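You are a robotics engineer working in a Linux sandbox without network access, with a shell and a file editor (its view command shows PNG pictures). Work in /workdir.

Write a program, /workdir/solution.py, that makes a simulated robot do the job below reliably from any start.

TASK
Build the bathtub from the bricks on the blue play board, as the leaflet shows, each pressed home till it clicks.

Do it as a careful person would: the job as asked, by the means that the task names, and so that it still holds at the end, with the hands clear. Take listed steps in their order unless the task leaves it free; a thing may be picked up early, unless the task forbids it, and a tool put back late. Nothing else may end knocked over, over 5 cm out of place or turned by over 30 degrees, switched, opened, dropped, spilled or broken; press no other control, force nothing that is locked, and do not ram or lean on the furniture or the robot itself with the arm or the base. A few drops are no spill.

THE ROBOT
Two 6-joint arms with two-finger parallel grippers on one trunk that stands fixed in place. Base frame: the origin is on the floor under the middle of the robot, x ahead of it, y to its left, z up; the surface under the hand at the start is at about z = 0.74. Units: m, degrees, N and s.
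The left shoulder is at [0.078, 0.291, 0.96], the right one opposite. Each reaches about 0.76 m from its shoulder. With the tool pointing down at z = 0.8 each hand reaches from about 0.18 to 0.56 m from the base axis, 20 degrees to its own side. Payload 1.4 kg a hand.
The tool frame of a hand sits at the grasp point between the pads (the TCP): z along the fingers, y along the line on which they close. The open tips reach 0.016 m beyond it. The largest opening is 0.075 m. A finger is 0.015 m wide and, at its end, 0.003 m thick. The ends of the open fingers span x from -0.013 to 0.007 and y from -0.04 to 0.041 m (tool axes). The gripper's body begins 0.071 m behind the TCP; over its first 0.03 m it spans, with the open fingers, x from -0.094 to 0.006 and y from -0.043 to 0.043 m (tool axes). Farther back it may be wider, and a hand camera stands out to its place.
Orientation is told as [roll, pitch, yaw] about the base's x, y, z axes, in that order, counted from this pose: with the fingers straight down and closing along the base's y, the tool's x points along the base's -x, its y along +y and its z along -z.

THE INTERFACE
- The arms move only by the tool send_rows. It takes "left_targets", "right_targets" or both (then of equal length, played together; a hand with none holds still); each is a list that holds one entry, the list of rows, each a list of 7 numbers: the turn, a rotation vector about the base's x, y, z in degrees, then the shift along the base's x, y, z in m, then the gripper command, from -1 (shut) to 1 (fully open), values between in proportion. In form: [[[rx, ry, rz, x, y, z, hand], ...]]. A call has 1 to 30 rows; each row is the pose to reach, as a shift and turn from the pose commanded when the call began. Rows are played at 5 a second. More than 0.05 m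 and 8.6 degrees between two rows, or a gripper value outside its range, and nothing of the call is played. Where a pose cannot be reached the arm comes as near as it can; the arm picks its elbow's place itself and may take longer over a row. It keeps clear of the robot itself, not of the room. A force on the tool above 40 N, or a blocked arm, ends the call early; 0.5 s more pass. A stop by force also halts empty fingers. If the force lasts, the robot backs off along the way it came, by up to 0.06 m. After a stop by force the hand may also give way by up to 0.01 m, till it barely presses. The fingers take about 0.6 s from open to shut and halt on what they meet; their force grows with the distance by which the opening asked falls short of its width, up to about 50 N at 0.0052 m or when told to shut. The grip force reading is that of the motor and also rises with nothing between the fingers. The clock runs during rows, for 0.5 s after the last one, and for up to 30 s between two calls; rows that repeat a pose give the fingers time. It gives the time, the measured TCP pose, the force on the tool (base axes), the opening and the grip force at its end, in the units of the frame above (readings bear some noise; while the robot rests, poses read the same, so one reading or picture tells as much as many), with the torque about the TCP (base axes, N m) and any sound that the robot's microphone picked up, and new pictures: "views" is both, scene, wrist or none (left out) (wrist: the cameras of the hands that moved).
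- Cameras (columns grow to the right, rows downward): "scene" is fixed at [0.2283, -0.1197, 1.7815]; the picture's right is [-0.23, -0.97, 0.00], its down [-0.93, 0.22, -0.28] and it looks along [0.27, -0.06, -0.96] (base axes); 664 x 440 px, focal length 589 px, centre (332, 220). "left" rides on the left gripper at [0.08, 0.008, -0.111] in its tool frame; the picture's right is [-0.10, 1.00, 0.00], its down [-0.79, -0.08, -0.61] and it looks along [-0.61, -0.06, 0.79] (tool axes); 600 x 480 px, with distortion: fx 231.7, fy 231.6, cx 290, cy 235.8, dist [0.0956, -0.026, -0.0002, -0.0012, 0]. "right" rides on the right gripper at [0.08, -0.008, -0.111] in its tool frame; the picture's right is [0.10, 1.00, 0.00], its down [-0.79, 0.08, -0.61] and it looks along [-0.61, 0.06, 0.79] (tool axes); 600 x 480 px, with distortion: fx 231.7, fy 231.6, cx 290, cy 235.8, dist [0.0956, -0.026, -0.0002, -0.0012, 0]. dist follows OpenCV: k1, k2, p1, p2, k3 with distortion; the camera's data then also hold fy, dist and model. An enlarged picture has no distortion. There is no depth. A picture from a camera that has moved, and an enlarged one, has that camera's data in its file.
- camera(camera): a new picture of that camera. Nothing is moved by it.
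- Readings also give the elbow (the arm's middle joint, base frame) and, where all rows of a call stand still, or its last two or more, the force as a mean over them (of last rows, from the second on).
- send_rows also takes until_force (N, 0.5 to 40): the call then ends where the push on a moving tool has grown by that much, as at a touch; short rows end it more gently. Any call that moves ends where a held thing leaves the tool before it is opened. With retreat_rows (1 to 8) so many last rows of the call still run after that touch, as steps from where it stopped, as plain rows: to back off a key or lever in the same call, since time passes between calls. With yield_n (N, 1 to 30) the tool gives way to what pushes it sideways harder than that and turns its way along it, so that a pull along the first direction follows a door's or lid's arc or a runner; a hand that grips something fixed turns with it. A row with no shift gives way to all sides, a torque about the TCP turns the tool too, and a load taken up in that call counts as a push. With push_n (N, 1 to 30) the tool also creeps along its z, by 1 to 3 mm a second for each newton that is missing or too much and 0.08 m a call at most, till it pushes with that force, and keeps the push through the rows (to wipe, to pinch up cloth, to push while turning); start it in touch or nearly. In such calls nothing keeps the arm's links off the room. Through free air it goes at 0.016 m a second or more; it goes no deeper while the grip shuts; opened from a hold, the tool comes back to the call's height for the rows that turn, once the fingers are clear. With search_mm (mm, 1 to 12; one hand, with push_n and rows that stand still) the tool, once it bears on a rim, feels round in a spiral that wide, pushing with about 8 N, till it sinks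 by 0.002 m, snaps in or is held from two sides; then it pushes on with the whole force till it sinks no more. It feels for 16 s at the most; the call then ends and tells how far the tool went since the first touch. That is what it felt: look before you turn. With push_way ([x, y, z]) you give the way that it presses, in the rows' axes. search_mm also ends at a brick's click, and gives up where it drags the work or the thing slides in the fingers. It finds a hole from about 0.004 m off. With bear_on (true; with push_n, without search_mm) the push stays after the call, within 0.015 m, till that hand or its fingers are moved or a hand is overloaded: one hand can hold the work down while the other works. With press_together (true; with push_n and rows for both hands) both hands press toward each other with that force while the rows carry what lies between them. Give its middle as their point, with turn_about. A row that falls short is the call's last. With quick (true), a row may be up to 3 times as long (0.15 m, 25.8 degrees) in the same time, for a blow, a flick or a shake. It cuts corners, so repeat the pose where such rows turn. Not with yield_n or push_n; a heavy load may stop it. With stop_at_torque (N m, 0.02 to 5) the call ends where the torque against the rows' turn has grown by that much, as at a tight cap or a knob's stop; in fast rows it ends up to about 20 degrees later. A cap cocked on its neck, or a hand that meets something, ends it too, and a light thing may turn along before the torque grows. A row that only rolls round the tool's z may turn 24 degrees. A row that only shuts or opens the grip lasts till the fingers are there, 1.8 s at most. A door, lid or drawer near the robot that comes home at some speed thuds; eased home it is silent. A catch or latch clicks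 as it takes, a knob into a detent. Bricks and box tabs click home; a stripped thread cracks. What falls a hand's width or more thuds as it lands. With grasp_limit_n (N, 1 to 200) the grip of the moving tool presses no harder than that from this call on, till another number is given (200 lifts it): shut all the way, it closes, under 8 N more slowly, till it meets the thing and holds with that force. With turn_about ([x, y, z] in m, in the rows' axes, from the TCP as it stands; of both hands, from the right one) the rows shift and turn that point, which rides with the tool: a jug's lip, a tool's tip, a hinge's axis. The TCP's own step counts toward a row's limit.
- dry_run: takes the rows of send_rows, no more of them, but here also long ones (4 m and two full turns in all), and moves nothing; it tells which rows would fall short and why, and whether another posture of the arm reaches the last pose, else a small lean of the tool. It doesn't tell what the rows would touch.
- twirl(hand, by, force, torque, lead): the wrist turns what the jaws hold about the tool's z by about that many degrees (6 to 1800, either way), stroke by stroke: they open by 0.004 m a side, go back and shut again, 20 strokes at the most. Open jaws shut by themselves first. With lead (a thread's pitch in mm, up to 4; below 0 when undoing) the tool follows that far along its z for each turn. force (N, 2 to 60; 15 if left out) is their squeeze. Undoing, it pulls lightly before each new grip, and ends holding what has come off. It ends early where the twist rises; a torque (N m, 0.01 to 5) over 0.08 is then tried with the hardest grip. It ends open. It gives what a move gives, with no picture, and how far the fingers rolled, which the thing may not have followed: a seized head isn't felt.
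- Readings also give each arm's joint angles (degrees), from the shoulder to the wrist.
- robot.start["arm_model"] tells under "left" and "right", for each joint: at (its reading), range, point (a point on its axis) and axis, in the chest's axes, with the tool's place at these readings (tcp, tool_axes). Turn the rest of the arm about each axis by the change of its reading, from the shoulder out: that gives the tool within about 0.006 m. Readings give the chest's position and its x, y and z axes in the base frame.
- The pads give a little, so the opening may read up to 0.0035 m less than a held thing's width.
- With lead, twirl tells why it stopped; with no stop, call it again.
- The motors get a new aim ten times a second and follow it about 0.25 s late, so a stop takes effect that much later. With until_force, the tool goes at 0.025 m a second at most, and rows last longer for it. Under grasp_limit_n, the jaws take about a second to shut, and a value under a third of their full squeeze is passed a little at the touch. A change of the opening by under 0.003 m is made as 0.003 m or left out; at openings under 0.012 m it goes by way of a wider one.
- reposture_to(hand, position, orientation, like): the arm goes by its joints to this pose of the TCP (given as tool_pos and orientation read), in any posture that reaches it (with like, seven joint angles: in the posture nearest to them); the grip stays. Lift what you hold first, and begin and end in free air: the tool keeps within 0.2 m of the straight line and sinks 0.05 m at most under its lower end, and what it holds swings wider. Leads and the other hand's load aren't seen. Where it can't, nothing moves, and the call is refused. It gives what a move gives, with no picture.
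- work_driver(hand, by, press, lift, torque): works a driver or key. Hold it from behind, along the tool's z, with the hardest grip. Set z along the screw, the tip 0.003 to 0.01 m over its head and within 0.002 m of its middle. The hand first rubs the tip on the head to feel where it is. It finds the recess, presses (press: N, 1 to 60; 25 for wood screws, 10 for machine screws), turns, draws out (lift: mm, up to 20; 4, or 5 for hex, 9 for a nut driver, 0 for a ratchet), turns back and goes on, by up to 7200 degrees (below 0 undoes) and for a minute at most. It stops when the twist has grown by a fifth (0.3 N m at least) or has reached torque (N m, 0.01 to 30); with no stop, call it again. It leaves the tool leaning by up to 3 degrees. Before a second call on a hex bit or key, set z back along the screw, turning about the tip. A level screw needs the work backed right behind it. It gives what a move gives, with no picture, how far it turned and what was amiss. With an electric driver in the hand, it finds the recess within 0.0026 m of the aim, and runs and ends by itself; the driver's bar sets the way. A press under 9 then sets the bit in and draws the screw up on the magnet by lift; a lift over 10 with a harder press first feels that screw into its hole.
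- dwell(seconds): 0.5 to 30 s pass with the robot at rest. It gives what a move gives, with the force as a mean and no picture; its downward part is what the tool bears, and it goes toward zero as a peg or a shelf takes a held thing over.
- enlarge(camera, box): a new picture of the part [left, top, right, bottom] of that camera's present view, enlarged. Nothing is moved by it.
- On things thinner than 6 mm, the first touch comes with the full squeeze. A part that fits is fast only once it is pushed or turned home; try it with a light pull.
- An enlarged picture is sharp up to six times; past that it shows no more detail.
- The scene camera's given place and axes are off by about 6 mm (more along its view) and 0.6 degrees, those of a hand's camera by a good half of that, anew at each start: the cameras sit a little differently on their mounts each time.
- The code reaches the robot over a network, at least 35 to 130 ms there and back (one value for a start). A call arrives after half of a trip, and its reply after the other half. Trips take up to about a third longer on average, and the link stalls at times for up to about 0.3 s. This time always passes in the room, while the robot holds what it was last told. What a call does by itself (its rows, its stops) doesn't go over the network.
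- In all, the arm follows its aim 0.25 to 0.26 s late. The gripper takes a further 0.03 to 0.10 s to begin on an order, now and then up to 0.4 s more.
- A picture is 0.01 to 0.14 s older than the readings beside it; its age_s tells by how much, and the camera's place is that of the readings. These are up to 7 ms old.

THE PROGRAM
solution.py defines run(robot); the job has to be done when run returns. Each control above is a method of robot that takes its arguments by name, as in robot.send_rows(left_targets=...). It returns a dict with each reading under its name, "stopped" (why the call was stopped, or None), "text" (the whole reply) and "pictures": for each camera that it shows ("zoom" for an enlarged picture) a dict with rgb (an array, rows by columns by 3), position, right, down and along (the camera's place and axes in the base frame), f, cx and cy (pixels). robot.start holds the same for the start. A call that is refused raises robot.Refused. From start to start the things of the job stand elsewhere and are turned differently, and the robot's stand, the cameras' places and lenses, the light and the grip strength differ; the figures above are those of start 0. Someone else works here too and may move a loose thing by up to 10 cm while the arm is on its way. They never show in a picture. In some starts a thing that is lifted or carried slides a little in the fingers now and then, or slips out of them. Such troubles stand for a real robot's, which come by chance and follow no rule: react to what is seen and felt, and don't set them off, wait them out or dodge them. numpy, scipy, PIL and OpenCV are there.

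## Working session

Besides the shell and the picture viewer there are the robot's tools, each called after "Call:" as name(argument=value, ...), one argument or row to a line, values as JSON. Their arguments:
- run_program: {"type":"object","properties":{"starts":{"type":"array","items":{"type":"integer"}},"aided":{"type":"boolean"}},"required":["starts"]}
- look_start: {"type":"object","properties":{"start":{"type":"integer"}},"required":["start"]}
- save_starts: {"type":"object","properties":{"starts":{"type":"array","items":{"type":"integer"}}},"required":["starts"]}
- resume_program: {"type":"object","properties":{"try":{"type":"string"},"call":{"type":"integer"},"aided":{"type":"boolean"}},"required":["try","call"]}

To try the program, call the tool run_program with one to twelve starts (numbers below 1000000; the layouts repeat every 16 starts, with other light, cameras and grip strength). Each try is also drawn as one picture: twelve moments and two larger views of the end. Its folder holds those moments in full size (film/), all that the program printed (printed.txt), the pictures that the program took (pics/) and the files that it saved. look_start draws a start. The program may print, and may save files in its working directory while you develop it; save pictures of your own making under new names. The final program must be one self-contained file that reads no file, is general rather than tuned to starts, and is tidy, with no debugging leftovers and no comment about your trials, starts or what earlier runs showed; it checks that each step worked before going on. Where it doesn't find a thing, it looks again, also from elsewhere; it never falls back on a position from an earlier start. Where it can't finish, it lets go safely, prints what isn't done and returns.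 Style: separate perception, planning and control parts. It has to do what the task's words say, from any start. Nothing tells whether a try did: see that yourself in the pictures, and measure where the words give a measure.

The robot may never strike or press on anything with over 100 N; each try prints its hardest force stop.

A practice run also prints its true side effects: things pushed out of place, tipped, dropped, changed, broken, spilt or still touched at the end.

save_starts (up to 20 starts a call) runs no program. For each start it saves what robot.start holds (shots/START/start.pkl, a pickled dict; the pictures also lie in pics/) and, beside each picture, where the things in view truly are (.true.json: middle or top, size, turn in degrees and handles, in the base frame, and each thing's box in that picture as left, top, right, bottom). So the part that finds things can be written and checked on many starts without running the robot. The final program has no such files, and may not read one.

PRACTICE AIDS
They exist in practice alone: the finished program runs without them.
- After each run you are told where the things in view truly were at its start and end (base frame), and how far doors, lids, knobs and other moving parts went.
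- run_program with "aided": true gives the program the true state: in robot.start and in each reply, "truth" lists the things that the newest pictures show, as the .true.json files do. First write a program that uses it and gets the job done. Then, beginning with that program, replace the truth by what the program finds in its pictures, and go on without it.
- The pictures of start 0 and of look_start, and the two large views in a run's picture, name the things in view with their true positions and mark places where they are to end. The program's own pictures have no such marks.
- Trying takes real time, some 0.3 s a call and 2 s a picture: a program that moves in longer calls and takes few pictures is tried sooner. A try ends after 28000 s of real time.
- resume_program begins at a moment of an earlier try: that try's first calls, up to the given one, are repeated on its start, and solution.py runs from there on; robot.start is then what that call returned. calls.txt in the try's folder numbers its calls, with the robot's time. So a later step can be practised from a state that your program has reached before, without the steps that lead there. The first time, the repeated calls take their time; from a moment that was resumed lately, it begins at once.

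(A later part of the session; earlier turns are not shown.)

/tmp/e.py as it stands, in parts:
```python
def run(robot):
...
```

Call:
run_program(
  starts=[16,17,18,19,20,21,22,23,24,25,26,27],
)

```text
start 16: the program ran to its end; ended at 357 s after 261 calls; force stops 1, the hardest at 40 N; side effects: none; picture: runs/029_start16/film.png
truly, at the start (base frame, m): green base plate middle [0.455, -0.21, 0.753], turned -44.0 degrees; yellow two-by-four brick middle [0.478, -0.082, 0.759], turned -160.0 degrees; yellow two-by-four brick middle [0.464, 0.15, 0.759], turned -89.0 degrees; white two-by-eight building plate middle [0.463, -0.408, 0.753], turned -88.0 degrees; white two-by-eight building plate middle [0.523, 0.024, 0.753], turned 91.0 degrees; blue two-by-three building plate middle [0.485, -0.542, 0.753], turned 78.0 degrees; blue two-by-three building plate middle [0.54, -0.354, 0.753], turned 165.0 degrees; white one-by-six brick middle [0.514, -0.453, 0.759], turned 90.0 degrees; white one-by-six brick middle [0.573, 0.029, 0.759], turned -91.0 degrees; white one-by-four brick middle [0.602, -0.543, 0.759], turned 77.0 degrees; white one-by-four brick middle [0.474, 0.039, 0.759], turned 102.0 degrees; pink round brick middle [0.595, -0.082, 0.759], turned 48.0 degrees; brown one-by-four building plate middle [0.531, 0.133, 0.753], turned 70.0 degrees; purple one-by-two brick middle [0.43, -0.557, 0.756], turned -18.0 degrees; grey one-by-two brick middle [0.464, -0.599, 0.759], turned -14.0 degrees; red round brick middle [0.631, 0.055, 0.759], turned -1.0 degrees
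truly, at the end (base frame, m): green base plate middle [0.49, -0.215, 0.753], turned 88.0 degrees; yellow two-by-four brick middle [0.491, -0.183, 0.766], turned 178.0 degrees; yellow two-by-four brick middle [0.489, -0.247, 0.766], turned -2.0 degrees; white two-by-eight building plate middle [0.474, -0.214, 0.778], turned 88.0 degrees; white two-by-eight building plate middle [0.506, -0.216, 0.778], turned -92.0 degrees; blue two-by-three building plate middle [0.323, -0.281, 0.745], turned -120.0 degrees; blue two-by-three building plate middle [0.491, -0.191, 0.785], turned 88.0 degrees; white one-by-six brick middle [0.514, -0.453, 0.759], turned 90.0 degrees; white one-by-six brick middle [0.573, 0.029, 0.759], turned -91.0 degrees; white one-by-four brick middle [0.602, -0.543, 0.759], turned 77.0 degrees; white one-by-four brick middle [0.474, 0.039, 0.759], turned 102.0 degrees; pink round brick middle [0.595, -0.082, 0.759], turned 48.0 degrees; brown one-by-four building plate middle [0.531, 0.133, 0.753], turned 70.0 degrees; purple one-by-two brick middle [0.43, -0.557, 0.756], turned -17.0 degrees; grey one-by-two brick middle [0.464, -0.599, 0.759], turned -14.0 degrees; red round brick middle [0.631, 0.055, 0.759], turned -1.0 degrees

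start 17: the program ran to its end; ended at 277 s after 223 calls; force stops 0; side effects: none; picture: runs/029_start17/film.png
truly, at the start (base frame, m): green base plate middle [0.5, -0.173, 0.753], turned -1.0 degrees; yellow two-by-four brick middle [0.639, 0.148, 0.759], turned -91.0 degrees; yellow two-by-four brick middle [0.464, 0.15, 0.759], turned -89.0 degrees; white two-by-eight building plate middle [0.446, -0.429, 0.753], turned -169.0 degrees; white two-by-eight building plate middle [0.523, 0.024, 0.753], turned 91.0 degrees; blue two-by-three building plate middle [0.643, -0.526, 0.753], turned -147.0 degrees; blue two-by-three building plate middle [0.479, -0.532, 0.753], turned 3.0 degrees; white one-by-six brick middle [0.642, -0.351, 0.759], turned 47.0 degrees; white one-by-six brick middle [0.611, 0.005, 0.759], turned -19.0 degrees; white one-by-four brick middle [0.42, -0.602, 0.748], turned -97.0 degrees; white one-by-four brick middle [0.438, 0.077, 0.758], turned -35.0 degrees; pink round brick middle [0.628, -0.093, 0.759], turned -64.0 degrees; brown one-by-four building plate middle [0.516, 0.148, 0.753], turned 88.0 degrees; purple one-by-two brick middle [0.54, -0.35, 0.759], turned -11.0 degrees; grey one-by-two brick middle [0.532, -0.542, 0.759], turned 66.0 degrees; red round brick middle [0.588, 0.06, 0.759], turned -96.0 degrees
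truly, at the end (base frame, m): green base plate middle [0.5, -0.173, 0.753], turned -1.0 degrees; yellow two-by-four brick middle [0.639, 0.148, 0.759], turned -91.0 degrees; yellow two-by-four brick middle [0.464, 0.15, 0.759], turned -89.0 degrees; white two-by-eight building plate middle [0.446, -0.429, 0.753], turned -169.0 degrees; white two-by-eight building plate middle [0.523, 0.024, 0.753], turned 91.0 degrees; blue two-by-three building plate middle [0.643, -0.526, 0.753], turned -147.0 degrees; blue two-by-three building plate middle [0.479, -0.532, 0.753], turned 3.0 degrees; white one-by-six brick middle [0.642, -0.351, 0.759], turned 47.0 degrees; white one-by-six brick middle [0.611, 0.005, 0.759], turned -19.0 degrees; white one-by-four brick middle [0.42, -0.602, 0.748], turned -97.0 degrees; white one-by-four brick middle [0.438, 0.077, 0.758], turned -35.0 degrees; pink round brick middle [0.628, -0.093, 0.759], turned -64.0 degrees; brown one-by-four building plate middle [0.516, 0.148, 0.753], turned 88.0 degrees; purple one-by-two brick middle [0.54, -0.35, 0.759], turned -11.0 degrees; grey one-by-two brick middle [0.532, -0.542, 0.759], turned 66.0 degrees; red round brick middle [0.588, 0.06, 0.759], turned -96.0 degrees

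start 18: the program ran to its end; ended at 768 s after 629 calls; force stops 0; side effects: none; picture: runs/029_start18/film.png
truly, at the start (base frame, m): green base plate middle [0.553, -0.166, 0.753], turned 177.0 degrees; yellow two-by-four brick middle [0.639, 0.248, 0.759], turned -91.0 degrees; yellow two-by-four brick middle [0.464, 0.25, 0.759], turned -89.0 degrees; white two-by-eight building plate middle [0.463, -0.308, 0.753], turned -88.0 degrees; white two-by-eight building plate middle [0.523, 0.124, 0.753], turned 91.0 degrees; blue two-by-three building plate middle [0.548, -0.488, 0.753], turned 103.0 degrees; blue two-by-three building plate middle [0.635, -0.27, 0.753], turned 103.0 degrees; white one-by-six brick middle [0.64, -0.439, 0.759], turned 61.0 degrees; white one-by-six brick middle [0.434, 0.124, 0.758], turned -28.0 degrees; white one-by-four brick middle [0.572, -0.412, 0.759], turned -89.0 degrees; white one-by-four brick middle [0.636, 0.014, 0.759], turned 85.0 degrees; pink round brick middle [0.493, 0.02, 0.759], turned 58.0 degrees; brown one-by-four building plate middle [0.51, 0.233, 0.753], turned 95.0 degrees; purple one-by-two brick middle [0.523, -0.299, 0.759], turned 58.0 degrees; grey one-by-two brick middle [0.492, -0.503, 0.759], turned -22.0 degrees; red round brick middle [0.622, 0.162, 0.759], turned -74.0 degrees
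truly, at the end (base frame, m): green base plate middle [0.532, -0.087, 0.753], turned -91.0 degrees; yellow two-by-four brick middle [0.532, -0.119, 0.766], turned 179.0 degrees; yellow two-by-four brick middle [0.532, -0.055, 0.766], turned -1.0 degrees; white two-by-eight building plate middle [0.516, -0.086, 0.778], turned 89.0 degrees; white two-by-eight building plate middle [0.548, -0.087, 0.778], turned -91.0 degrees; blue two-by-three building plate middle [0.532, -0.111, 0.785], turned -91.0 degrees; blue two-by-three building plate middle [0.532, -0.063, 0.785], turned 89.0 degrees; white one-by-six brick middle [0.508, -0.086, 0.791], turned 89.0 degrees; white one-by-six brick middle [0.556, -0.087, 0.791], turned 89.0 degrees; white one-by-four brick middle [0.533, -0.031, 0.791], turned 179.0 degrees; white one-by-four brick middle [0.531, -0.143, 0.795], turned -1.0 degrees; pink round brick middle [0.493, 0.02, 0.759], turned 58.0 degrees; brown one-by-four building plate middle [0.51, 0.233, 0.753], turned 95.0 degrees; purple one-by-two brick middle [0.523, -0.299, 0.759], turned 58.0 degrees; red round brick middle [0.622, 0.162, 0.759], turned -74.0 degrees; blue round brick middle [0.609, 0.096, 0.759], turned 53.0 degrees

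start 19: the program ran to its end; ended at 933 s after 681 calls; force stops 1, the hardest at 40 N; side effects: tub model is still touched; tub model is still touched; picture: runs/029_start19/film.png
truly, at the start (base frame, m): green base plate middle [0.446, -0.147, 0.753], turned -78.0 degrees; yellow two-by-four brick middle [0.625, 0.213, 0.759], turned 84.0 degrees; yellow two-by-four brick middle [0.494, 0.243, 0.759], turned -26.0 degrees; white two-by-eight building plate middle [0.432, -0.328, 0.752], turned -136.0 degrees; white two-by-eight building plate middle [0.473, 0.065, 0.753], turned 14.0 degrees; blue two-by-three building plate middle [0.588, -0.457, 0.753], turned -15.0 degrees; blue two-by-three building plate middle [0.592, -0.276, 0.753], turned -88.0 degrees; white one-by-six brick middle [0.52, -0.398, 0.759], turned 99.0 degrees; white one-by-six brick middle [0.564, 0.128, 0.759], turned -90.0 degrees; white one-by-four brick middle [0.64, -0.362, 0.759], turned -66.0 degrees; white one-by-four brick middle [0.448, 0.152, 0.759], turned -91.0 degrees; pink round brick middle [0.583, 0.017, 0.759], turned 128.0 degrees; brown one-by-four building plate middle [0.51, 0.169, 0.753], turned -127.0 degrees; purple one-by-two brick middle [0.458, -0.499, 0.759], turned -89.0 degrees; grey one-by-two brick middle [0.582, -0.346, 0.759], turned -143.0 degrees; red round brick middle [0.631, 0.09, 0.759], turned -105.0 degrees
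truly, at the end (base frame, m): green base plate middle [0.41, -0.194, 0.886], turned 106.0 degrees; yellow two-by-four brick middle [0.417, -0.22, 0.908], turned -163.0 degrees; yellow two-by-four brick middle [0.4, -0.162, 0.888], turned -163.0 degrees; white two-by-eight building plate middle [0.422, -0.182, 0.911], turned 106.0 degrees; white two-by-eight building plate middle [0.391, -0.191, 0.909], turned 106.0 degrees; blue two-by-three building plate middle [0.4, -0.163, 0.908], turned -74.0 degrees; blue two-by-three building plate middle [0.412, -0.207, 0.924], turned 106.0 degrees; white one-by-six brick middle [0.382, -0.19, 0.921], turned -74.0 degrees; white one-by-six brick middle [0.423, -0.161, 0.919], turned 106.0 degrees; white one-by-four brick middle [0.42, -0.234, 0.941], turned 17.0 degrees; white one-by-four brick middle [0.504, -0.267, 0.755], turned 18.0 degrees; pink round brick middle [0.316, 0.394, 0.922], turned -161.0 degrees; brown one-by-four building plate middle [0.511, 0.169, 0.753], turned -127.0 degrees; purple one-by-two brick middle [0.458, -0.499, 0.759], turned -89.0 degrees; grey one-by-two brick middle [0.582, -0.346, 0.759], turned -143.0 degrees; red round brick middle [0.631, 0.09, 0.759], turned -105.0 degrees

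start 20: the program ran to its end; ended at 443 s after 349 calls; force stops 0; side effects: none; picture: runs/029_start20/film.png
truly, at the start (base frame, m): green base plate middle [0.507, -0.221, 0.753], turned 91.0 degrees; yellow two-by-four brick middle [0.449, -0.017, 0.759], turned 98.0 degrees; yellow two-by-four brick middle [0.464, 0.15, 0.759], turned -89.0 degrees; white two-by-eight building plate middle [0.435, -0.401, 0.752], turned 53.0 degrees; white two-by-eight building plate middle [0.523, 0.024, 0.753], turned 91.0 degrees; blue two-by-three building plate middle [0.595, -0.6, 0.753], turned -168.0 degrees; blue two-by-three building plate middle [0.619, -0.341, 0.753], turned -156.0 degrees; white one-by-six brick middle [0.514, -0.453, 0.759], turned 90.0 degrees; white one-by-six brick middle [0.639, -0.029, 0.759], turned 108.0 degrees; white one-by-four brick middle [0.558, -0.479, 0.759], turned -69.0 degrees; white one-by-four brick middle [0.493, -0.095, 0.759], turned -91.0 degrees; pink round brick middle [0.578, 0.018, 0.759], turned -168.0 degrees; brown one-by-four building plate middle [0.516, 0.148, 0.753], turned 88.0 degrees; purple one-by-two brick middle [0.616, -0.481, 0.759], turned 46.0 degrees; grey one-by-two brick middle [0.476, -0.606, 0.759], turned -72.0 degrees; red round brick middle [0.592, -0.059, 0.759], turned 72.0 degrees
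truly, at the end (base frame, m): green base plate middle [0.49, -0.226, 0.753], turned 91.0 degrees; yellow two-by-four brick middle [0.489, -0.194, 0.766], turned 1.0 degrees; yellow two-by-four brick middle [0.49, -0.258, 0.766], turned 1.0 degrees; white two-by-eight building plate middle [0.474, -0.227, 0.778], turned 91.0 degrees; white two-by-eight building plate middle [0.505, -0.226, 0.778], turned 91.0 degrees; blue two-by-three building plate middle [0.49, -0.25, 0.785], turned -89.0 degrees; blue two-by-three building plate middle [0.489, -0.202, 0.785], turned 91.0 degrees; white one-by-six brick middle [0.513, -0.226, 0.791], turned 91.0 degrees; white one-by-six brick middle [0.383, -0.181, 0.752], turned -118.0 degrees; white one-by-four brick middle [0.558, -0.479, 0.759], turned -69.0 degrees; white one-by-four brick middle [0.493, -0.095, 0.759], turned -91.0 degrees; pink round brick middle [0.578, 0.018, 0.759], turned -169.0 degrees; brown one-by-four building plate middle [0.516, 0.148, 0.753], turned 88.0 degrees; purple one-by-two brick middle [0.616, -0.481, 0.759], turned 45.0 degrees; grey one-by-two brick middle [0.476, -0.606, 0.759], turned -72.0 degrees; red round brick middle [0.592, -0.059, 0.759], turned 72.0 degrees

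start 21: the program ran to its end; ended at 1141 s after 842 calls; force stops 1, the hardest at 40 N; side effects: none; picture: runs/029_start21/film.png
truly, at the start (base frame, m): green base plate middle [0.558, -0.147, 0.753], turned 84.0 degrees; yellow two-by-four brick middle [0.639, 0.248, 0.759], turned -91.0 degrees; yellow two-by-four brick middle [0.447, 0.233, 0.759], turned 44.0 degrees; white two-by-eight building plate middle [0.463, -0.308, 0.753], turned -88.0 degrees; white two-by-eight building plate middle [0.523, 0.124, 0.753], turned 91.0 degrees; blue two-by-three building plate middle [0.511, -0.48, 0.753], turned 43.0 degrees; blue two-by-three building plate middle [0.629, -0.474, 0.753], turned 150.0 degrees; white one-by-six brick middle [0.514, -0.353, 0.759], turned 90.0 degrees; white one-by-six brick middle [0.42, 0.128, 0.748], turned 95.0 degrees; white one-by-four brick middle [0.432, -0.456, 0.757], turned 163.0 degrees; white one-by-four brick middle [0.45, 0.04, 0.759], turned -166.0 degrees; pink round brick middle [0.605, 0.015, 0.759], turned -180.0 degrees; brown one-by-four building plate middle [0.547, 0.218, 0.753], turned 8.0 degrees; purple one-by-two brick middle [0.625, -0.368, 0.759], turned 132.0 degrees; grey one-by-two brick middle [0.599, -0.297, 0.759], turned -33.0 degrees; red round brick middle [0.603, 0.175, 0.759], turned -173.0 degrees
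truly, at the end (base frame, m): green base plate middle [0.32, -0.424, 0.745], turned -104.0 degrees; yellow two-by-four brick middle [0.313, -0.455, 0.758], turned 166.0 degrees; yellow two-by-four brick middle [0.328, -0.393, 0.758], turned -14.0 degrees; white two-by-eight building plate middle [0.305, -0.42, 0.771], turned -104.0 degrees; white two-by-eight building plate middle [0.336, -0.428, 0.771], turned 76.0 degrees; blue two-by-three building plate middle [0.326, -0.4, 0.777], turned 76.0 degrees; blue two-by-three building plate middle [0.315, -0.447, 0.777], turned -104.0 degrees; white one-by-six brick middle [0.344, -0.43, 0.784], turned 76.0 degrees; white one-by-six brick middle [0.297, -0.418, 0.784], turned 76.0 degrees; white one-by-four brick middle [0.334, -0.369, 0.784], turned 166.0 degrees; white one-by-four brick middle [0.307, -0.478, 0.784], turned -14.0 degrees; pink round brick middle [0.324, -0.408, 0.791], turned 76.0 degrees; brown one-by-four building plate middle [0.315, -0.447, 0.797], turned -14.0 degrees; purple one-by-two brick middle [0.315, -0.447, 0.81], turned 166.0 degrees; grey one-by-two brick middle [0.599, -0.297, 0.759], turned -33.0 degrees; red round brick middle [0.603, 0.175, 0.759], turned -173.0 degrees

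start 22: the program ran to its end; ended at 503 s after 347 calls; force stops 2, the hardest at 40 N; side effects: tub model is still touched; picture: runs/029_start22/film.png
truly, at the start (base frame, m): green base plate middle [0.446, -0.262, 0.753], turned -1.0 degrees; yellow two-by-four brick middle [0.639, 0.148, 0.759], turned -91.0 degrees; yellow two-by-four brick middle [0.435, 0.14, 0.757], turned 85.0 degrees; white two-by-eight building plate middle [0.447, -0.407, 0.753], turned -104.0 degrees; white two-by-eight building plate middle [0.523, 0.024, 0.753], turned 91.0 degrees; blue two-by-three building plate middle [0.632, -0.544, 0.753], turned 173.0 degrees; blue two-by-three building plate middle [0.464, -0.556, 0.753], turned -58.0 degrees; white one-by-six brick middle [0.514, -0.453, 0.759], turned 90.0 degrees; white one-by-six brick middle [0.573, 0.029, 0.759], turned -91.0 degrees; white one-by-four brick middle [0.588, -0.426, 0.759], turned -60.0 degrees; white one-by-four brick middle [0.437, -0.046, 0.758], turned 59.0 degrees; pink round brick middle [0.448, 0.022, 0.759], turned 114.0 degrees; brown one-by-four building plate middle [0.608, 0.042, 0.753], turned -91.0 degrees; purple one-by-two brick middle [0.553, -0.574, 0.759], turned -158.0 degrees; grey one-by-two brick middle [0.643, -0.366, 0.759], turned -105.0 degrees; red round brick middle [0.483, 0.101, 0.759], turned -179.0 degrees
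truly, at the end (base frame, m): green base plate middle [0.487, -0.251, 0.753], turned 91.0 degrees; yellow two-by-four brick middle [0.486, -0.219, 0.766], turned -179.0 degrees; yellow two-by-four brick middle [0.487, -0.283, 0.766], turned -179.0 degrees; white two-by-eight building plate middle [0.471, -0.251, 0.778], turned 91.0 degrees; white two-by-eight building plate middle [0.502, -0.251, 0.778], turned -89.0 degrees; blue two-by-three building plate middle [0.487, -0.275, 0.785], turned 91.0 degrees; blue two-by-three building plate middle [0.486, -0.227, 0.785], turned -89.0 degrees; white one-by-six brick middle [0.51, -0.25, 0.791], turned 91.0 degrees; white one-by-six brick middle [0.315, 0.389, 0.924], turned -156.0 degrees; white one-by-four brick middle [0.588, -0.426, 0.759], turned -60.0 degrees; white one-by-four brick middle [0.437, -0.046, 0.758], turned 59.0 degrees; pink round brick middle [0.448, 0.022, 0.759], turned 114.0 degrees; brown one-by-four building plate middle [0.608, 0.042, 0.753], turned -91.0 degrees; purple one-by-two brick middle [0.553, -0.574, 0.759], turned -158.0 degrees; grey one-by-two brick middle [0.643, -0.366, 0.759], turned -105.0 degrees; red round brick middle [0.483, 0.101, 0.759], turned -179.0 degrees

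start 23: the program ran to its end; ended at 789 s after 620 calls; force stops 1, the hardest at 40 N; side effects: none; picture: runs/029_start23/film.png
truly, at the start (base frame, m): green base plate middle [0.579, -0.161, 0.753], turned 7.0 degrees; yellow two-by-four brick middle [0.636, 0.199, 0.759], turned -90.0 degrees; yellow two-by-four brick middle [0.484, -0.056, 0.759], turned -178.0 degrees; white two-by-eight building plate middle [0.461, -0.358, 0.753], turned -88.0 degrees; white two-by-eight building plate middle [0.52, 0.074, 0.753], turned 91.0 degrees; blue two-by-three building plate middle [0.472, -0.53, 0.753], turned -111.0 degrees; blue two-by-three building plate middle [0.535, -0.316, 0.753], turned -80.0 degrees; white one-by-six brick middle [0.634, -0.333, 0.759], turned 68.0 degrees; white one-by-six brick middle [0.586, 0.085, 0.759], turned 101.0 degrees; white one-by-four brick middle [0.641, -0.428, 0.759], turned -128.0 degrees; white one-by-four brick middle [0.418, 0.03, 0.748], turned 80.0 degrees; pink round brick middle [0.618, -0.003, 0.759], turned -80.0 degrees; brown one-by-four building plate middle [0.513, 0.199, 0.753], turned 88.0 degrees; purple one-by-two brick middle [0.541, -0.395, 0.759], turned -147.0 degrees; grey one-by-two brick middle [0.62, -0.499, 0.759], turned 4.0 degrees; red round brick middle [0.558, 0.201, 0.759], turned -133.0 degrees
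truly, at the end (base frame, m): green base plate middle [0.505, -0.167, 0.753], turned 90.0 degrees; yellow two-by-four brick middle [0.505, -0.199, 0.766], turned -180.0 degrees; yellow two-by-four brick middle [0.505, -0.135, 0.766], turned -180.0 degrees; white two-by-eight building plate middle [0.489, -0.167, 0.778], turned 90.0 degrees; white two-by-eight building plate middle [0.521, -0.167, 0.778], turned -90.0 degrees; blue two-by-three building plate middle [0.505, -0.143, 0.785], turned -90.0 degrees; blue two-by-three building plate middle [0.505, -0.191, 0.785], turned -90.0 degrees; white one-by-six brick middle [0.529, -0.167, 0.791], turned 90.0 degrees; white one-by-six brick middle [0.37, -0.061, 0.748], turned 141.0 degrees; white one-by-four brick middle [0.641, -0.428, 0.759], turned -128.0 degrees; white one-by-four brick middle [0.418, 0.03, 0.748], turned 80.0 degrees; pink round brick middle [0.618, -0.003, 0.759], turned -80.0 degrees; brown one-by-four building plate middle [0.513, 0.199, 0.753], turned 88.0 degrees; purple one-by-two brick middle [0.541, -0.395, 0.759], turned -147.0 degrees; grey one-by-two brick middle [0.62, -0.499, 0.759], turned 4.0 degrees; red round brick middle [0.558, 0.201, 0.759], turned -133.0 degrees

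start 24: the program ran to its end; ended at 347 s after 246 calls; force stops 0; side effects: none; picture: runs/029_start24/film.png
truly, at the start (base frame, m): green base plate middle [0.562, -0.21, 0.753], turned -141.0 degrees; yellow two-by-four brick middle [0.639, 0.148, 0.759], turned -91.0 degrees; yellow two-by-four brick middle [0.437, 0.122, 0.758], turned -16.0 degrees; white two-by-eight building plate middle [0.463, -0.408, 0.753], turned -88.0 degrees; white two-by-eight building plate middle [0.523, 0.024, 0.753], turned 91.0 degrees; blue two-by-three building plate middle [0.596, -0.365, 0.753], turned 35.0 degrees; blue two-by-three building plate middle [0.432, -0.516, 0.75], turned 69.0 degrees; white one-by-six brick middle [0.514, -0.453, 0.759], turned 90.0 degrees; white one-by-six brick middle [0.594, 0.02, 0.759], turned 50.0 degrees; white one-by-four brick middle [0.643, -0.474, 0.759], turned 95.0 degrees; white one-by-four brick middle [0.426, 0.016, 0.748], turned -92.0 degrees; pink round brick middle [0.579, -0.063, 0.759], turned -92.0 degrees; brown one-by-four building plate middle [0.537, 0.165, 0.753], turned 166.0 degrees; purple one-by-two brick middle [0.576, -0.451, 0.759], turned -12.0 degrees; grey one-by-two brick middle [0.466, -0.605, 0.759], turned 111.0 degrees; red round brick middle [0.598, 0.164, 0.759], turned 178.0 degrees
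truly, at the end (base frame, m): green base plate middle [0.493, -0.236, 0.753], turned 89.0 degrees; yellow two-by-four brick middle [0.509, -0.268, 0.766], turned 179.0 degrees; yellow two-by-four brick middle [0.51, -0.204, 0.766], turned 179.0 degrees; white two-by-eight building plate middle [0.471, -0.236, 0.774], turned 89.0 degrees; white two-by-eight building plate middle [0.52, 0.024, 0.753], turned 91.0 degrees; blue two-by-three building plate middle [0.596, -0.365, 0.753], turned 35.0 degrees; blue two-by-three building plate middle [0.432, -0.516, 0.75], turned 69.0 degrees; white one-by-six brick middle [0.514, -0.453, 0.759], turned 90.0 degrees; white one-by-six brick middle [0.594, 0.02, 0.759], turned 50.0 degrees; white one-by-four brick middle [0.643, -0.474, 0.759], turned 95.0 degrees; white one-by-four brick middle [0.426, 0.016, 0.748], turned -92.0 degrees; pink round brick middle [0.579, -0.063, 0.759], turned -92.0 degrees; brown one-by-four building plate middle [0.537, 0.165, 0.753], turned 166.0 degrees; purple one-by-two brick middle [0.576, -0.451, 0.759], turned -12.0 degrees; grey one-by-two brick middle [0.466, -0.605, 0.759], turned 112.0 degrees; red round brick middle [0.598, 0.164, 0.759], turned 178.0 degrees

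start 25: the program ran to its end; ended at 1161 s after 946 calls; force stops 1, the hardest at 44 N; side effects: tub model is still touched; picture: runs/029_start25/film.png
truly, at the start (base frame, m): green base plate middle [0.552, -0.187, 0.753], turned -121.0 degrees; yellow two-by-four brick middle [0.635, 0.196, 0.759], turned -90.0 degrees; yellow two-by-four brick middle [0.46, 0.195, 0.759], turned -88.0 degrees; white two-by-eight building plate middle [0.467, -0.363, 0.753], turned -87.0 degrees; white two-by-eight building plate middle [0.521, 0.07, 0.753], turned 92.0 degrees; blue two-by-three building plate middle [0.448, -0.533, 0.751], turned 99.0 degrees; blue two-by-three building plate middle [0.585, -0.319, 0.753], turned 94.0 degrees; white one-by-six brick middle [0.519, -0.407, 0.759], turned 91.0 degrees; white one-by-six brick middle [0.631, 0.122, 0.759], turned -3.0 degrees; white one-by-four brick middle [0.598, -0.438, 0.759], turned -29.0 degrees; white one-by-four brick middle [0.573, -0.048, 0.759], turned 88.0 degrees; pink round brick middle [0.617, 0.023, 0.759], turned 29.0 degrees; brown one-by-four building plate middle [0.558, 0.206, 0.753], turned -13.0 degrees; purple one-by-two brick middle [0.512, -0.504, 0.759], turned -151.0 degrees; grey one-by-two brick middle [0.575, -0.549, 0.759], turned 75.0 degrees; red round brick middle [0.456, -0.042, 0.759], turned -45.0 degrees
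truly, at the end (base frame, m): green base plate middle [0.499, -0.224, 0.768], turned -94.0 degrees; yellow two-by-four brick middle [0.493, -0.255, 0.78], turned 176.0 degrees; yellow two-by-four brick middle [0.498, -0.191, 0.78], turned 176.0 degrees; white two-by-eight building plate middle [0.476, -0.222, 0.787], turned 86.0 degrees; white two-by-eight building plate middle [0.506, -0.224, 0.797], turned -94.0 degrees; blue two-by-three building plate middle [0.491, -0.199, 0.798], turned 86.0 degrees; blue two-by-three building plate middle [0.487, -0.247, 0.798], turned 86.0 degrees; white one-by-six brick middle [0.51, -0.224, 0.812], turned 86.0 degrees; white one-by-six brick middle [0.464, -0.221, 0.797], turned -94.0 degrees; white one-by-four brick middle [0.483, -0.278, 0.804], turned -4.0 degrees; white one-by-four brick middle [0.491, -0.167, 0.804], turned 176.0 degrees; pink round brick middle [0.486, -0.206, 0.81], turned -4.0 degrees; brown one-by-four building plate middle [0.481, -0.246, 0.816], turned 176.0 degrees; purple one-by-two brick middle [0.478, -0.228, 0.823], turned 177.0 degrees; grey one-by-two brick middle [0.576, -0.549, 0.759], turned 75.0 degrees; red round brick middle [0.457, -0.042, 0.759], turned -45.0 degrees

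start 26: the program ran to its end; ended at 540 s after 377 calls; force stops 2, the hardest at 40 N; side effects: none; picture: runs/029_start26/film.png
truly, at the start (base frame, m): green base plate middle [0.508, -0.229, 0.753], turned 113.0 degrees; yellow two-by-four brick middle [0.637, 0.096, 0.759], turned -133.0 degrees; yellow two-by-four brick middle [0.469, 0.16, 0.759], turned -90.0 degrees; white two-by-eight building plate middle [0.444, -0.544, 0.753], turned -88.0 degrees; white two-by-eight building plate middle [0.526, 0.033, 0.753], turned 90.0 degrees; blue two-by-three building plate middle [0.605, -0.534, 0.753], turned 96.0 degrees; blue two-by-three building plate middle [0.62, -0.475, 0.753], turned 180.0 degrees; white one-by-six brick middle [0.444, -0.442, 0.759], turned -1.0 degrees; white one-by-six brick middle [0.575, 0.037, 0.759], turned -91.0 degrees; white one-by-four brick middle [0.526, -0.379, 0.759], turned 64.0 degrees; white one-by-four brick middle [0.425, -0.003, 0.748], turned -100.0 degrees; pink round brick middle [0.642, -0.05, 0.759], turned 65.0 degrees; brown one-by-four building plate middle [0.52, 0.157, 0.753], turned 87.0 degrees; purple one-by-two brick middle [0.614, -0.386, 0.759], turned 98.0 degrees; grey one-by-two brick middle [0.514, -0.595, 0.759], turned -175.0 degrees; red round brick middle [0.545, -0.07, 0.759], turned 179.0 degrees
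truly, at the end (base frame, m): green base plate middle [0.493, -0.231, 0.753], turned 87.0 degrees; yellow two-by-four brick middle [0.495, -0.2, 0.766], turned 177.0 degrees; yellow two-by-four brick middle [0.492, -0.263, 0.766], turned 177.0 degrees; white two-by-eight building plate middle [0.477, -0.247, 0.778], turned -93.0 degrees; white two-by-eight building plate middle [0.509, -0.232, 0.778], turned -93.0 degrees; blue two-by-three building plate middle [0.492, -0.255, 0.785], turned 87.0 degrees; blue two-by-three building plate middle [0.495, -0.208, 0.785], turned -93.0 degrees; white one-by-six brick middle [0.517, -0.233, 0.791], turned -93.0 degrees; white one-by-six brick middle [0.469, -0.23, 0.791], turned -93.0 degrees; white one-by-four brick middle [0.496, -0.176, 0.791], turned -3.0 degrees; white one-by-four brick middle [0.368, -0.137, 0.748], turned 91.0 degrees; pink round brick middle [0.642, -0.05, 0.759], turned 65.0 degrees; brown one-by-four building plate middle [0.52, 0.157, 0.753], turned 87.0 degrees; purple one-by-two brick middle [0.614, -0.386, 0.759], turned 98.0 degrees; grey one-by-two brick middle [0.514, -0.595, 0.759], turned -175.0 degrees; red round brick middle [0.545, -0.07, 0.759], turned 179.0 degrees

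start 27: the program ran to its end; ended at 558 s after 405 calls; force stops 1, the hardest at 40 N; side effects: tub model is still touched; picture: runs/029_start27/film.png
truly, at the start (base frame, m): green base plate middle [0.524, -0.163, 0.753], turned -172.0 degrees; yellow two-by-four brick middle [0.639, 0.198, 0.759], turned -91.0 degrees; yellow two-by-four brick middle [0.464, 0.2, 0.759], turned -89.0 degrees; white two-by-eight building plate middle [0.463, -0.358, 0.753], turned -88.0 degrees; white two-by-eight building plate middle [0.523, 0.074, 0.753], turned 91.0 degrees; blue two-by-three building plate middle [0.544, -0.533, 0.753], turned -89.0 degrees; blue two-by-three building plate middle [0.632, -0.292, 0.753], turned -124.0 degrees; white one-by-six brick middle [0.464, -0.456, 0.759], turned -178.0 degrees; white one-by-six brick middle [0.632, 0.102, 0.759], turned -143.0 degrees; white one-by-four brick middle [0.634, -0.505, 0.759], turned -109.0 degrees; white one-by-four brick middle [0.459, -0.028, 0.759], turned -136.0 degrees; pink round brick middle [0.617, 0.018, 0.759], turned 80.0 degrees; brown one-by-four building plate middle [0.516, 0.198, 0.753], turned 88.0 degrees; purple one-by-two brick middle [0.596, -0.372, 0.759], turned -126.0 degrees; grey one-by-two brick middle [0.433, -0.514, 0.756], turned 45.0 degrees; red round brick middle [0.466, 0.036, 0.759], turned 15.0 degrees
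truly, at the end (base frame, m): green base plate middle [0.484, -0.172, 0.753], turned -87.0 degrees; yellow two-by-four brick middle [0.486, -0.204, 0.766], turned -177.0 degrees; yellow two-by-four brick middle [0.483, -0.14, 0.766], turned 3.0 degrees; white two-by-eight building plate middle [0.468, -0.172, 0.778], turned 93.0 degrees; white two-by-eight building plate middle [0.5, -0.171, 0.778], turned -87.0 degrees; blue two-by-three building plate middle [0.483, -0.148, 0.785], turned -87.0 degrees; white one-by-six brick middle [0.32, 0.388, 0.919], turned -159.0 degrees; white one-by-four brick middle [0.634, -0.505, 0.759], turned -109.0 degrees; white one-by-four brick middle [0.459, -0.028, 0.759], turned -136.0 degrees; brown one-by-four building plate middle [0.516, 0.198, 0.753], turned 88.0 degrees; purple one-by-two brick middle [0.596, -0.372, 0.759], turned -126.0 degrees; grey one-by-two brick middle [0.433, -0.513, 0.756], turned 45.0 degrees; red round brick middle [0.466, 0.036, 0.759], turned 15.0 degrees; blue round brick middle [0.433, 0.103, 0.752], turned -7.0 degrees; grey two-by-two brick middle [0.632, -0.438, 0.759], turned -163.0 degrees; play board middle [0.56, -0.17, 0.744], turned -90.0 degrees
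```

```bash
cd /workdir/runs; for s in $(seq 16 27); do echo "=== $s"; grep -E '^DONE|SETBACK|CRASH|Error' 029_start$s/out.txt | sed -E 's/^\[[0-9]+\]//; s/^DONE ([0-9]+) clicks ([0-9]+) t [0-9.]+ call [0-9]+ rt ([0-9]+)/D\1c\2@\3/; s/SETBACK the /!/; s/; the commanded pose is now the measured one//; s/\(the readings are from after the stop\)//' | cut -c1-130 | tr '\n' '|'; echo; done
```

```text
=== 16
D1c1@607|D2c1@820|D3c1@1008|D4c1@1256|D5c1@1405|!right arm was stopped: stopped in row 3 (right hand): the force on the tool passed its limit at 40 N  call 208|!blue 2x3 plate is not where it was call 215|!blue 2x3 plate is not where it was call 238|!blue 2x3 plate is not where it was call 261|
=== 17
!green 6x10 plate is not in sight call 64|!green 6x10 plate is not in sight call 117|!green 6x10 plate is not in sight call 170|!green 6x10 plate is not in sight call 223|
=== 18
D1c1@598|D2c1@787|D3c1@968|D4c1@1276|D5c1@1495|D6c1@1716|D7c1@1872|D8c1@2096|D9c1@2298|!green 6x10 plate is not where it was call 433|!green 6x10 plate is not where it was call 531|!white 1x4 brick would not go onto its studs call 623|!green 6x10 plate is not where it was call 629|
=== 19
!green 6x10 plate is not in sight call 64|D1c1@757|D2c1@996|D3c1@1152|!white 2x8 plate is not where it was call 232|D4c1@1406|D5c1@1588|D6c1@1800|D7c1@1901|D8c1@2245|D9c1@2511|!white 1x4 brick does not sit in the fingers as it should call 528|!white 1x4 brick would not go onto its studs call 594|!right arm was stopped: stopped in row 4 (right hand): the held thing left the tool call 596|D10c0@3380|!pink 2x2 round brick is not where it was call 613|!pink 2x2 round brick is not where it was call 631|!green 6x10 plate is not where it was call 675|SETBACK there is no way to move the pink 2x2 round brick call 681|
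=== 20
D1c1@510|D2c1@715|D3c1@876|D4c1@1159|D5c1@1379|D6c1@1529|D7c1@1610|!white 1x6 brick would not go onto its studs call 320|SETBACK there is no way to move the white 1x6 brick call 339|SETBACK there is no way to move the white 1x6 brick call 344|SETBACK there is no way to move the white 1x6 brick call 349|
=== 21
D1c1@734|D2c1@932|D3c1@1140|D4c1@1385|D5c1@1592|D6c1@1835|D7c1@1961|D8c1@2652|D9c1@2801|D10c1@3076|D11c1@3268|D12c1@3464|!purple 1x2 brick would not go onto its studs call 699|D13c1@4373|!green 6x10 plate is not where it was call 733|!green 6x10 plate is not in sight call 789|!green 6x10 plate is not in sight call 842|
=== 22
!yellow 2x4 brick is not where it was call 55|D1c1@786|D2c1@991|D3c1@1164|D4c1@1394|D5c1@1539|D6c1@1745|D7c1@1852|!white 1x6 brick is not where it was call 313|SETBACK there is no way to move the white 1x6 brick call 337|SETBACK there is no way to move the white 1x6 brick call 342|SETBACK there is no way to move the white 1x6 brick call 347|
=== 23
!yellow 2x4 brick is not where it was call 56|!yellow 2x4 brick is not where it was call 81|D1c1@823|D2c1@1126|D3c1@1347|D4c1@1780|D5c1@2089|D6c1@2520|D7c1@3051|!white 1x6 brick is not where it was call 456|!green 6x10 plate is not in sight call 514|!green 6x10 plate is not in sight call 567|!green 6x10 plate is not in sight call 620|
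=== 24
!green 6x10 plate is not in sight call 64|D1c1@675|D2c1@881|D3c1@1044|!white 2x8 plate is not where it was call 213|SETBACK there is no way to move the white 2x8 plate call 236|SETBACK there is no way to move the white 2x8 plate call 241|SETBACK there is no way to move the white 2x8 plate call 246|
=== 25
D1c1@742|D2c1@931|D3c1@1142|D4c1@1448|D5c1@1592|!right arm was stopped: stopped in row 4 (right hand): the held thing left the tool call 263|D6c1@1919|D7c1@2087|D8c1@2492|D9c1@2765|D10c1@2966|D11c1@3233|D12c1@3506|!purple 1x2 brick would not go home call 656|!purple 1x2 brick would not go home call 703|D13c0@4292|!grey 1x2 brick would not go onto its studs call 769|D14c1@4663|!green 6x10 plate is not where it was call 848|!blue 1x1 round brick would not go onto its studs call 922|!green 6x10 plate is not where it was call 944|!right arm was stopped: stopped in row 15 (right hand): the force on the tool passed its limit at 44 N  call 946|
=== 26
D1c1@541|D2c1@732|D3c1@913|D4c1@1144|D5c1@1335|D6c1@1493|D7c1@1600|D8c1@1790|D9c1@1915|!white 1x4 brick is not where it was call 351|SETBACK there is no way to move the white 1x4 brick call 367|SETBACK there is no way to move the white 1x4 brick call 372|SETBACK there is no way to move the white 1x4 brick call 377|
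=== 27
D1c1@639|D2c1@894|D3c1@1080|D4c1@1310|D5c1@1563|D6c1@1754|D7c1@1878|!white 1x6 brick is not where it was call 324|!white 1x6 brick is not in sight call 380|SETBACK there is no way to move the white 1x6 brick call 390|SETBACK there is no way to move the white 1x6 brick call 405|
```

```bash
cd /workdir/runs; cat > /tmp/ctx.sh <<'E'
#!/bin/bash
# ctx.sh run pattern before after [nth]
f=/workdir/runs/$1/out.txt; n=$(grep -n -E "$2" $f | sed -n "${5:-1}p" | cut -d: -f1); a=$((n-$3)); [ $a -lt 1 ] && a=1
sed -n "$a,$((n+$4))p" $f | sed -E 's/ E \[ ?0\. +0\. +/ E[/; s/ +/ /g; s/ (brick|plate)//; s/ score//' | cut -c1-${W:-150}
E
chmod +x /tmp/ctx.sh; /tmp/ctx.sh 029_start22 SETBACK 14 8 2; echo; /tmp/ctx.sh 029_start27 SETBACK 14 3 1; echo; /tmp/ctx.sh 029_start23 SETBACK 12 3 3;  echo; /tmp/ctx.sh 029_start26 SETBACK 12 8 1
```

```text
DONE 7 clicks 1 t 420.1 call 298 rt 1852
== call 298 cpu 29 rt 1852
PICK white 1x6 left at [567.74 16.57 756.6 ] tilt 0 tool z [ 0.14 -0.01 -0.99] t 294.5
[126] sight white 1x6 0.90/0.84 moved [-0.24 0.46 0. ] yaw -0.5 E[-6.3 0.9 2.91 -0.03]
[127] sight white 1x6 0.81/0.79 moved [2.28 2.24 0. ] yaw 0.3 E[-6.19 0.83 2.62 -0.03]
 at [ 1.05 -0.15 -1.44]
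[128] sight white 1x6 0.84/0.79 moved [0.67 0.06 0. ] yaw -0.0 E[-5.95 0.95 2.53 -0.02]
 at [ 1.52 -2.15 -7.34]
[129] sight white 1x6 0.82/0.80 moved [ 1.11 -0.31 0. ] yaw 0.0 E[-6.73 1.05 2.55 -0.02]
 at [ 0.69 -3.62 -10.83]
[130] sight white 1x6 0.60/0.47 moved [ 6.24 -1.59 0. ] yaw -0.3 E [ 0. 0. -11.22 2.22 3.98 -0.01]
 at [-0.13 4.76 -1.37]
[131] sight white 1x6 0.85/0.81 moved [ 1.03 -2.38 0. ] yaw 0.1 E[-8. 1.01 2.74 -0.03]
 at [-2.28 2.11 -7.5 ]
[132]SETBACK the white 1x6 is not where it was call 313
[133] view br4:91 wh4:91 re1:89 gr2:89 pi4:89
survey missing ['white 1x6', 'blue 1x1 round brick']
[134] view wh6:87 bl1:86 br4:83
survey missing ['white 1x6']
[135] view br4:89 gr2:79
survey missing ['white 1x6']
[136] view gr4:87 gr2:84 wh4:84 wh4:79 wh4:63 bl6:57
survey missing []

[146] sight white 1x6 0.79/0.73 moved [ 2.74 -9.84 0. ] yaw 0.4 E[-7.97 -0.14 2.55 -0.03]
== call 310 cpu 27 rt 1896
PICK white 1x6 left at [630.46 90.8 756.6 ] tilt 0 tool z [ 0.53 0.37 -0.77] t 417.1
[147] sight white 1x6 0.82/0.78 moved [-2.21 -1.96 0. ] yaw 0.0 E [ 0. 0. -10.25 0.31 2.51 -0.02]
[148] sight white 1x6 0.78/0.74 moved [5.7 3.26 0. ] yaw 0.4 E[-8.58 -0.51 2.07 -0.03]
 at [ 2.65 -2.06 -2.63]
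[149] sight white 1x6 0.77/0.69 moved [ 1.79 -0.51 0. ] yaw 0.1 E [ 0. 0. -11.58 -0.31 2.77 -0.03]
 at [4.74 2.1 2.6 ]
[150] sight white 1x6 0.76/0.70 moved [ 4.58 -2.23 0. ] yaw -0.0 E [ 0. 0. -13.56 -0.36 3.15 -0.03]
 at [-1.71 1.63 -3.81]
[151] sight white 1x6 0.61/0.52 moved [-1.24 0.37 0. ] yaw -0.0 E[-8.61 -0.68 2.43 -0.04]
 at [6.64 3.96 4.77]
[152] sight white 1x6 0.75/0.63 moved [ 0.73 -0.4 0. ] yaw 0.0 E[-9.51 -0.35 2.28 -0.03]
 at [4.22 0.93 4.39]
[153]SETBACK the white 1x6 is not where it was call 324
[154] view br4:83
survey missing ['white 1x6']
[155] view bl1:90 pi4:89 re1:85 wh4:83 gr2:78 br4:71 wh4:65

 shut w 14.7 of 15.4 56.8
[255] held 0.82/0.75 [-1.98 0.22 -3.08 -0.67 0.2 0.15] w 14.7
DOWN white 1x6 [-1.51 2.64 -0.39 0.08 -0.22 -0.03] t 536.6
== call 445 cpu 44 rt 3149
PICK white 1x6 right at [378.27 -49.26 749.6 ] tilt 0 tool z [-0. -0. -1.] t 515.2
[256] sight white 1x6 0.84/0.80 moved [ 2.34 13.56 0. ] yaw -2.7 E[-1.6 -0.01 3.25 0.01]
[257] sight white 1x6 0.89/0.85 moved [-0.12 0.17 0. ] yaw -0.0 E[-1.89 -0.12 2.88 0. ]
 mouth [ -0.65 0.6 -22.03]
[258] sight white 1x6 0.85/0.75 moved [-0.78 0.54 0. ] yaw 0.1 E[-1.11 -0.13 3.59 0. ]
 at [-2.2 6.42 -7.01]
[259] sight white 1x6 0.73/0.68 moved [-2.94 -3.39 0. ] yaw -0.1 E[-2.23 -0.45 8.17 -0. ]
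 at [-2.16 8.24 -5.35]
[260]SETBACK the white 1x6 is not where it was call 456
[261] view pi4:91 gr2:86 bl1:84 br4:68 wh4:63
survey missing ['white 1x6']
[262] view wh6:92 pi4:91

== call 331 cpu 32 rt 1915
PICK white 1x4 left at [423.8 -1.4 747.78] tilt 90 tool z [ 0.57 -0.09 -0.82] t 400.2
[154] sight white 1x4 0.76/0.74 moved [ 1.85 -5.87 0. ] yaw -1.2 E[0.31 2.51 0.06 -0. ]
[155] sight white 1x4 0.78/0.73 moved [2.11 2.59 0. ] yaw -0.1 E[0.49 2.76 0.18 -0. ]
 mouth [ 3.42 0.33 -23.26]
[156] sight white 1x4 0.80/0.73 moved [ 0. -0.34 0. ] yaw 0.0 E[0.19 2.71 0.21 -0. ]
 at [0.85 2.86 0.67]
 shut w 63.0 of 63.4 54.1
[157] held 0.88/0.83 [-0.68 -0.11 -0.72 -0.4 -0.13 0.15] w 63.0
DOWN white 1x4 [ 3.91 -3.46 11.38 -0.27 -1.13 -0.23] t 494.4
== call 347 cpu 35 rt 2008
PICK white 1x4 right at [ 389.36 -133.46 749.6 ] tilt 0 tool z [ 0. 0. -1.] t 473.3
[158]SETBACK the white 1x4 is not where it was call 351
[159] view pi4:89 re1:85 gr2:85
survey missing ['blue 1x1 round']
[160] view gr4:88 pu2:86 wh4:60
survey missing ['blue 1x1 round']
[161] view pi4:89 re1:86 gr2:79 bl1:79 br4:72 bl1:62
survey missing []
== call 367 cpu 41 rt 2146
SETBACK there is no way to move the white 1x4 call 367
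```

```bash
cd /workdir/runs; cat ../dev/mont.py; cat > /tmp/mo.py <<'E'
import sys,glob,cv2,numpy as np
# mo.py run ids... -> /tmp/m.jpg
ims=[]; run=None
for a in sys.argv[1:]:
    if 'start' in a: run=a; continue
    f=glob.glob(f'/workdir/runs/{run}/d{int(a):03d}_*.jpg')
    if not f: continue
    im=cv2.imread(f[0]); im=cv2.resize(im,(480,384),interpolation=cv2.INTER_AREA); cv2.putText(im,f'{run[9:]}:{a}',(5,20),0,.6,(0,255,0),2); ims.append(im)
c=3 if len(ims)>4 else 2
while len(ims)%c: ims.append(np.zeros_like(ims[0]))
cv2.imwrite('/tmp/m.jpg',np.vstack([np.hstack(ims[i:i+c]) for i in range(0,len(ims),c)]))
E
python /tmp/mo.py 029_start22 127 128 129 130 131 132
```

```text
import sys, numpy as np, cv2
from PIL import Image
def mont(ims,out,cols=3,w=600,gain=1.0,labels=None):
    r=[]
    for i,a in enumerate(ims):
        if isinstance(a,str): a=np.array(Image.open(a).convert('RGB'))
        h=int(w*0.8); s=min(w/a.shape[1],h/a.shape[0])
        b=cv2.resize(a,(int(a.shape[1]*s),int(a.shape[0]*s)),interpolation=cv2.INTER_AREA if s<1 else cv2.INTER_CUBIC)
        c=np.zeros((h,w,3),'uint8'); c[:b.shape[0],:b.shape[1]]=np.clip(b*gain,0,255)
        if labels: cv2.putText(c,str(labels[i]),(4,16),0,0.5,(255,255,0),1,cv2.LINE_AA)
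        r.append(c)
    while len(r)%cols: r.append(np.zeros_like(r[0]))
    Image.fromarray(np.vstack([np.hstack(r[i:i+cols]) for i in range(0,len(r),cols)])).save(out)
if __name__=='__main__':
    mont(sys.argv[4:],sys.argv[1],int(sys.argv[2]),int(sys.argv[3]),labels=[x.split('/')[-1] for x in sys.argv[4:]])
```

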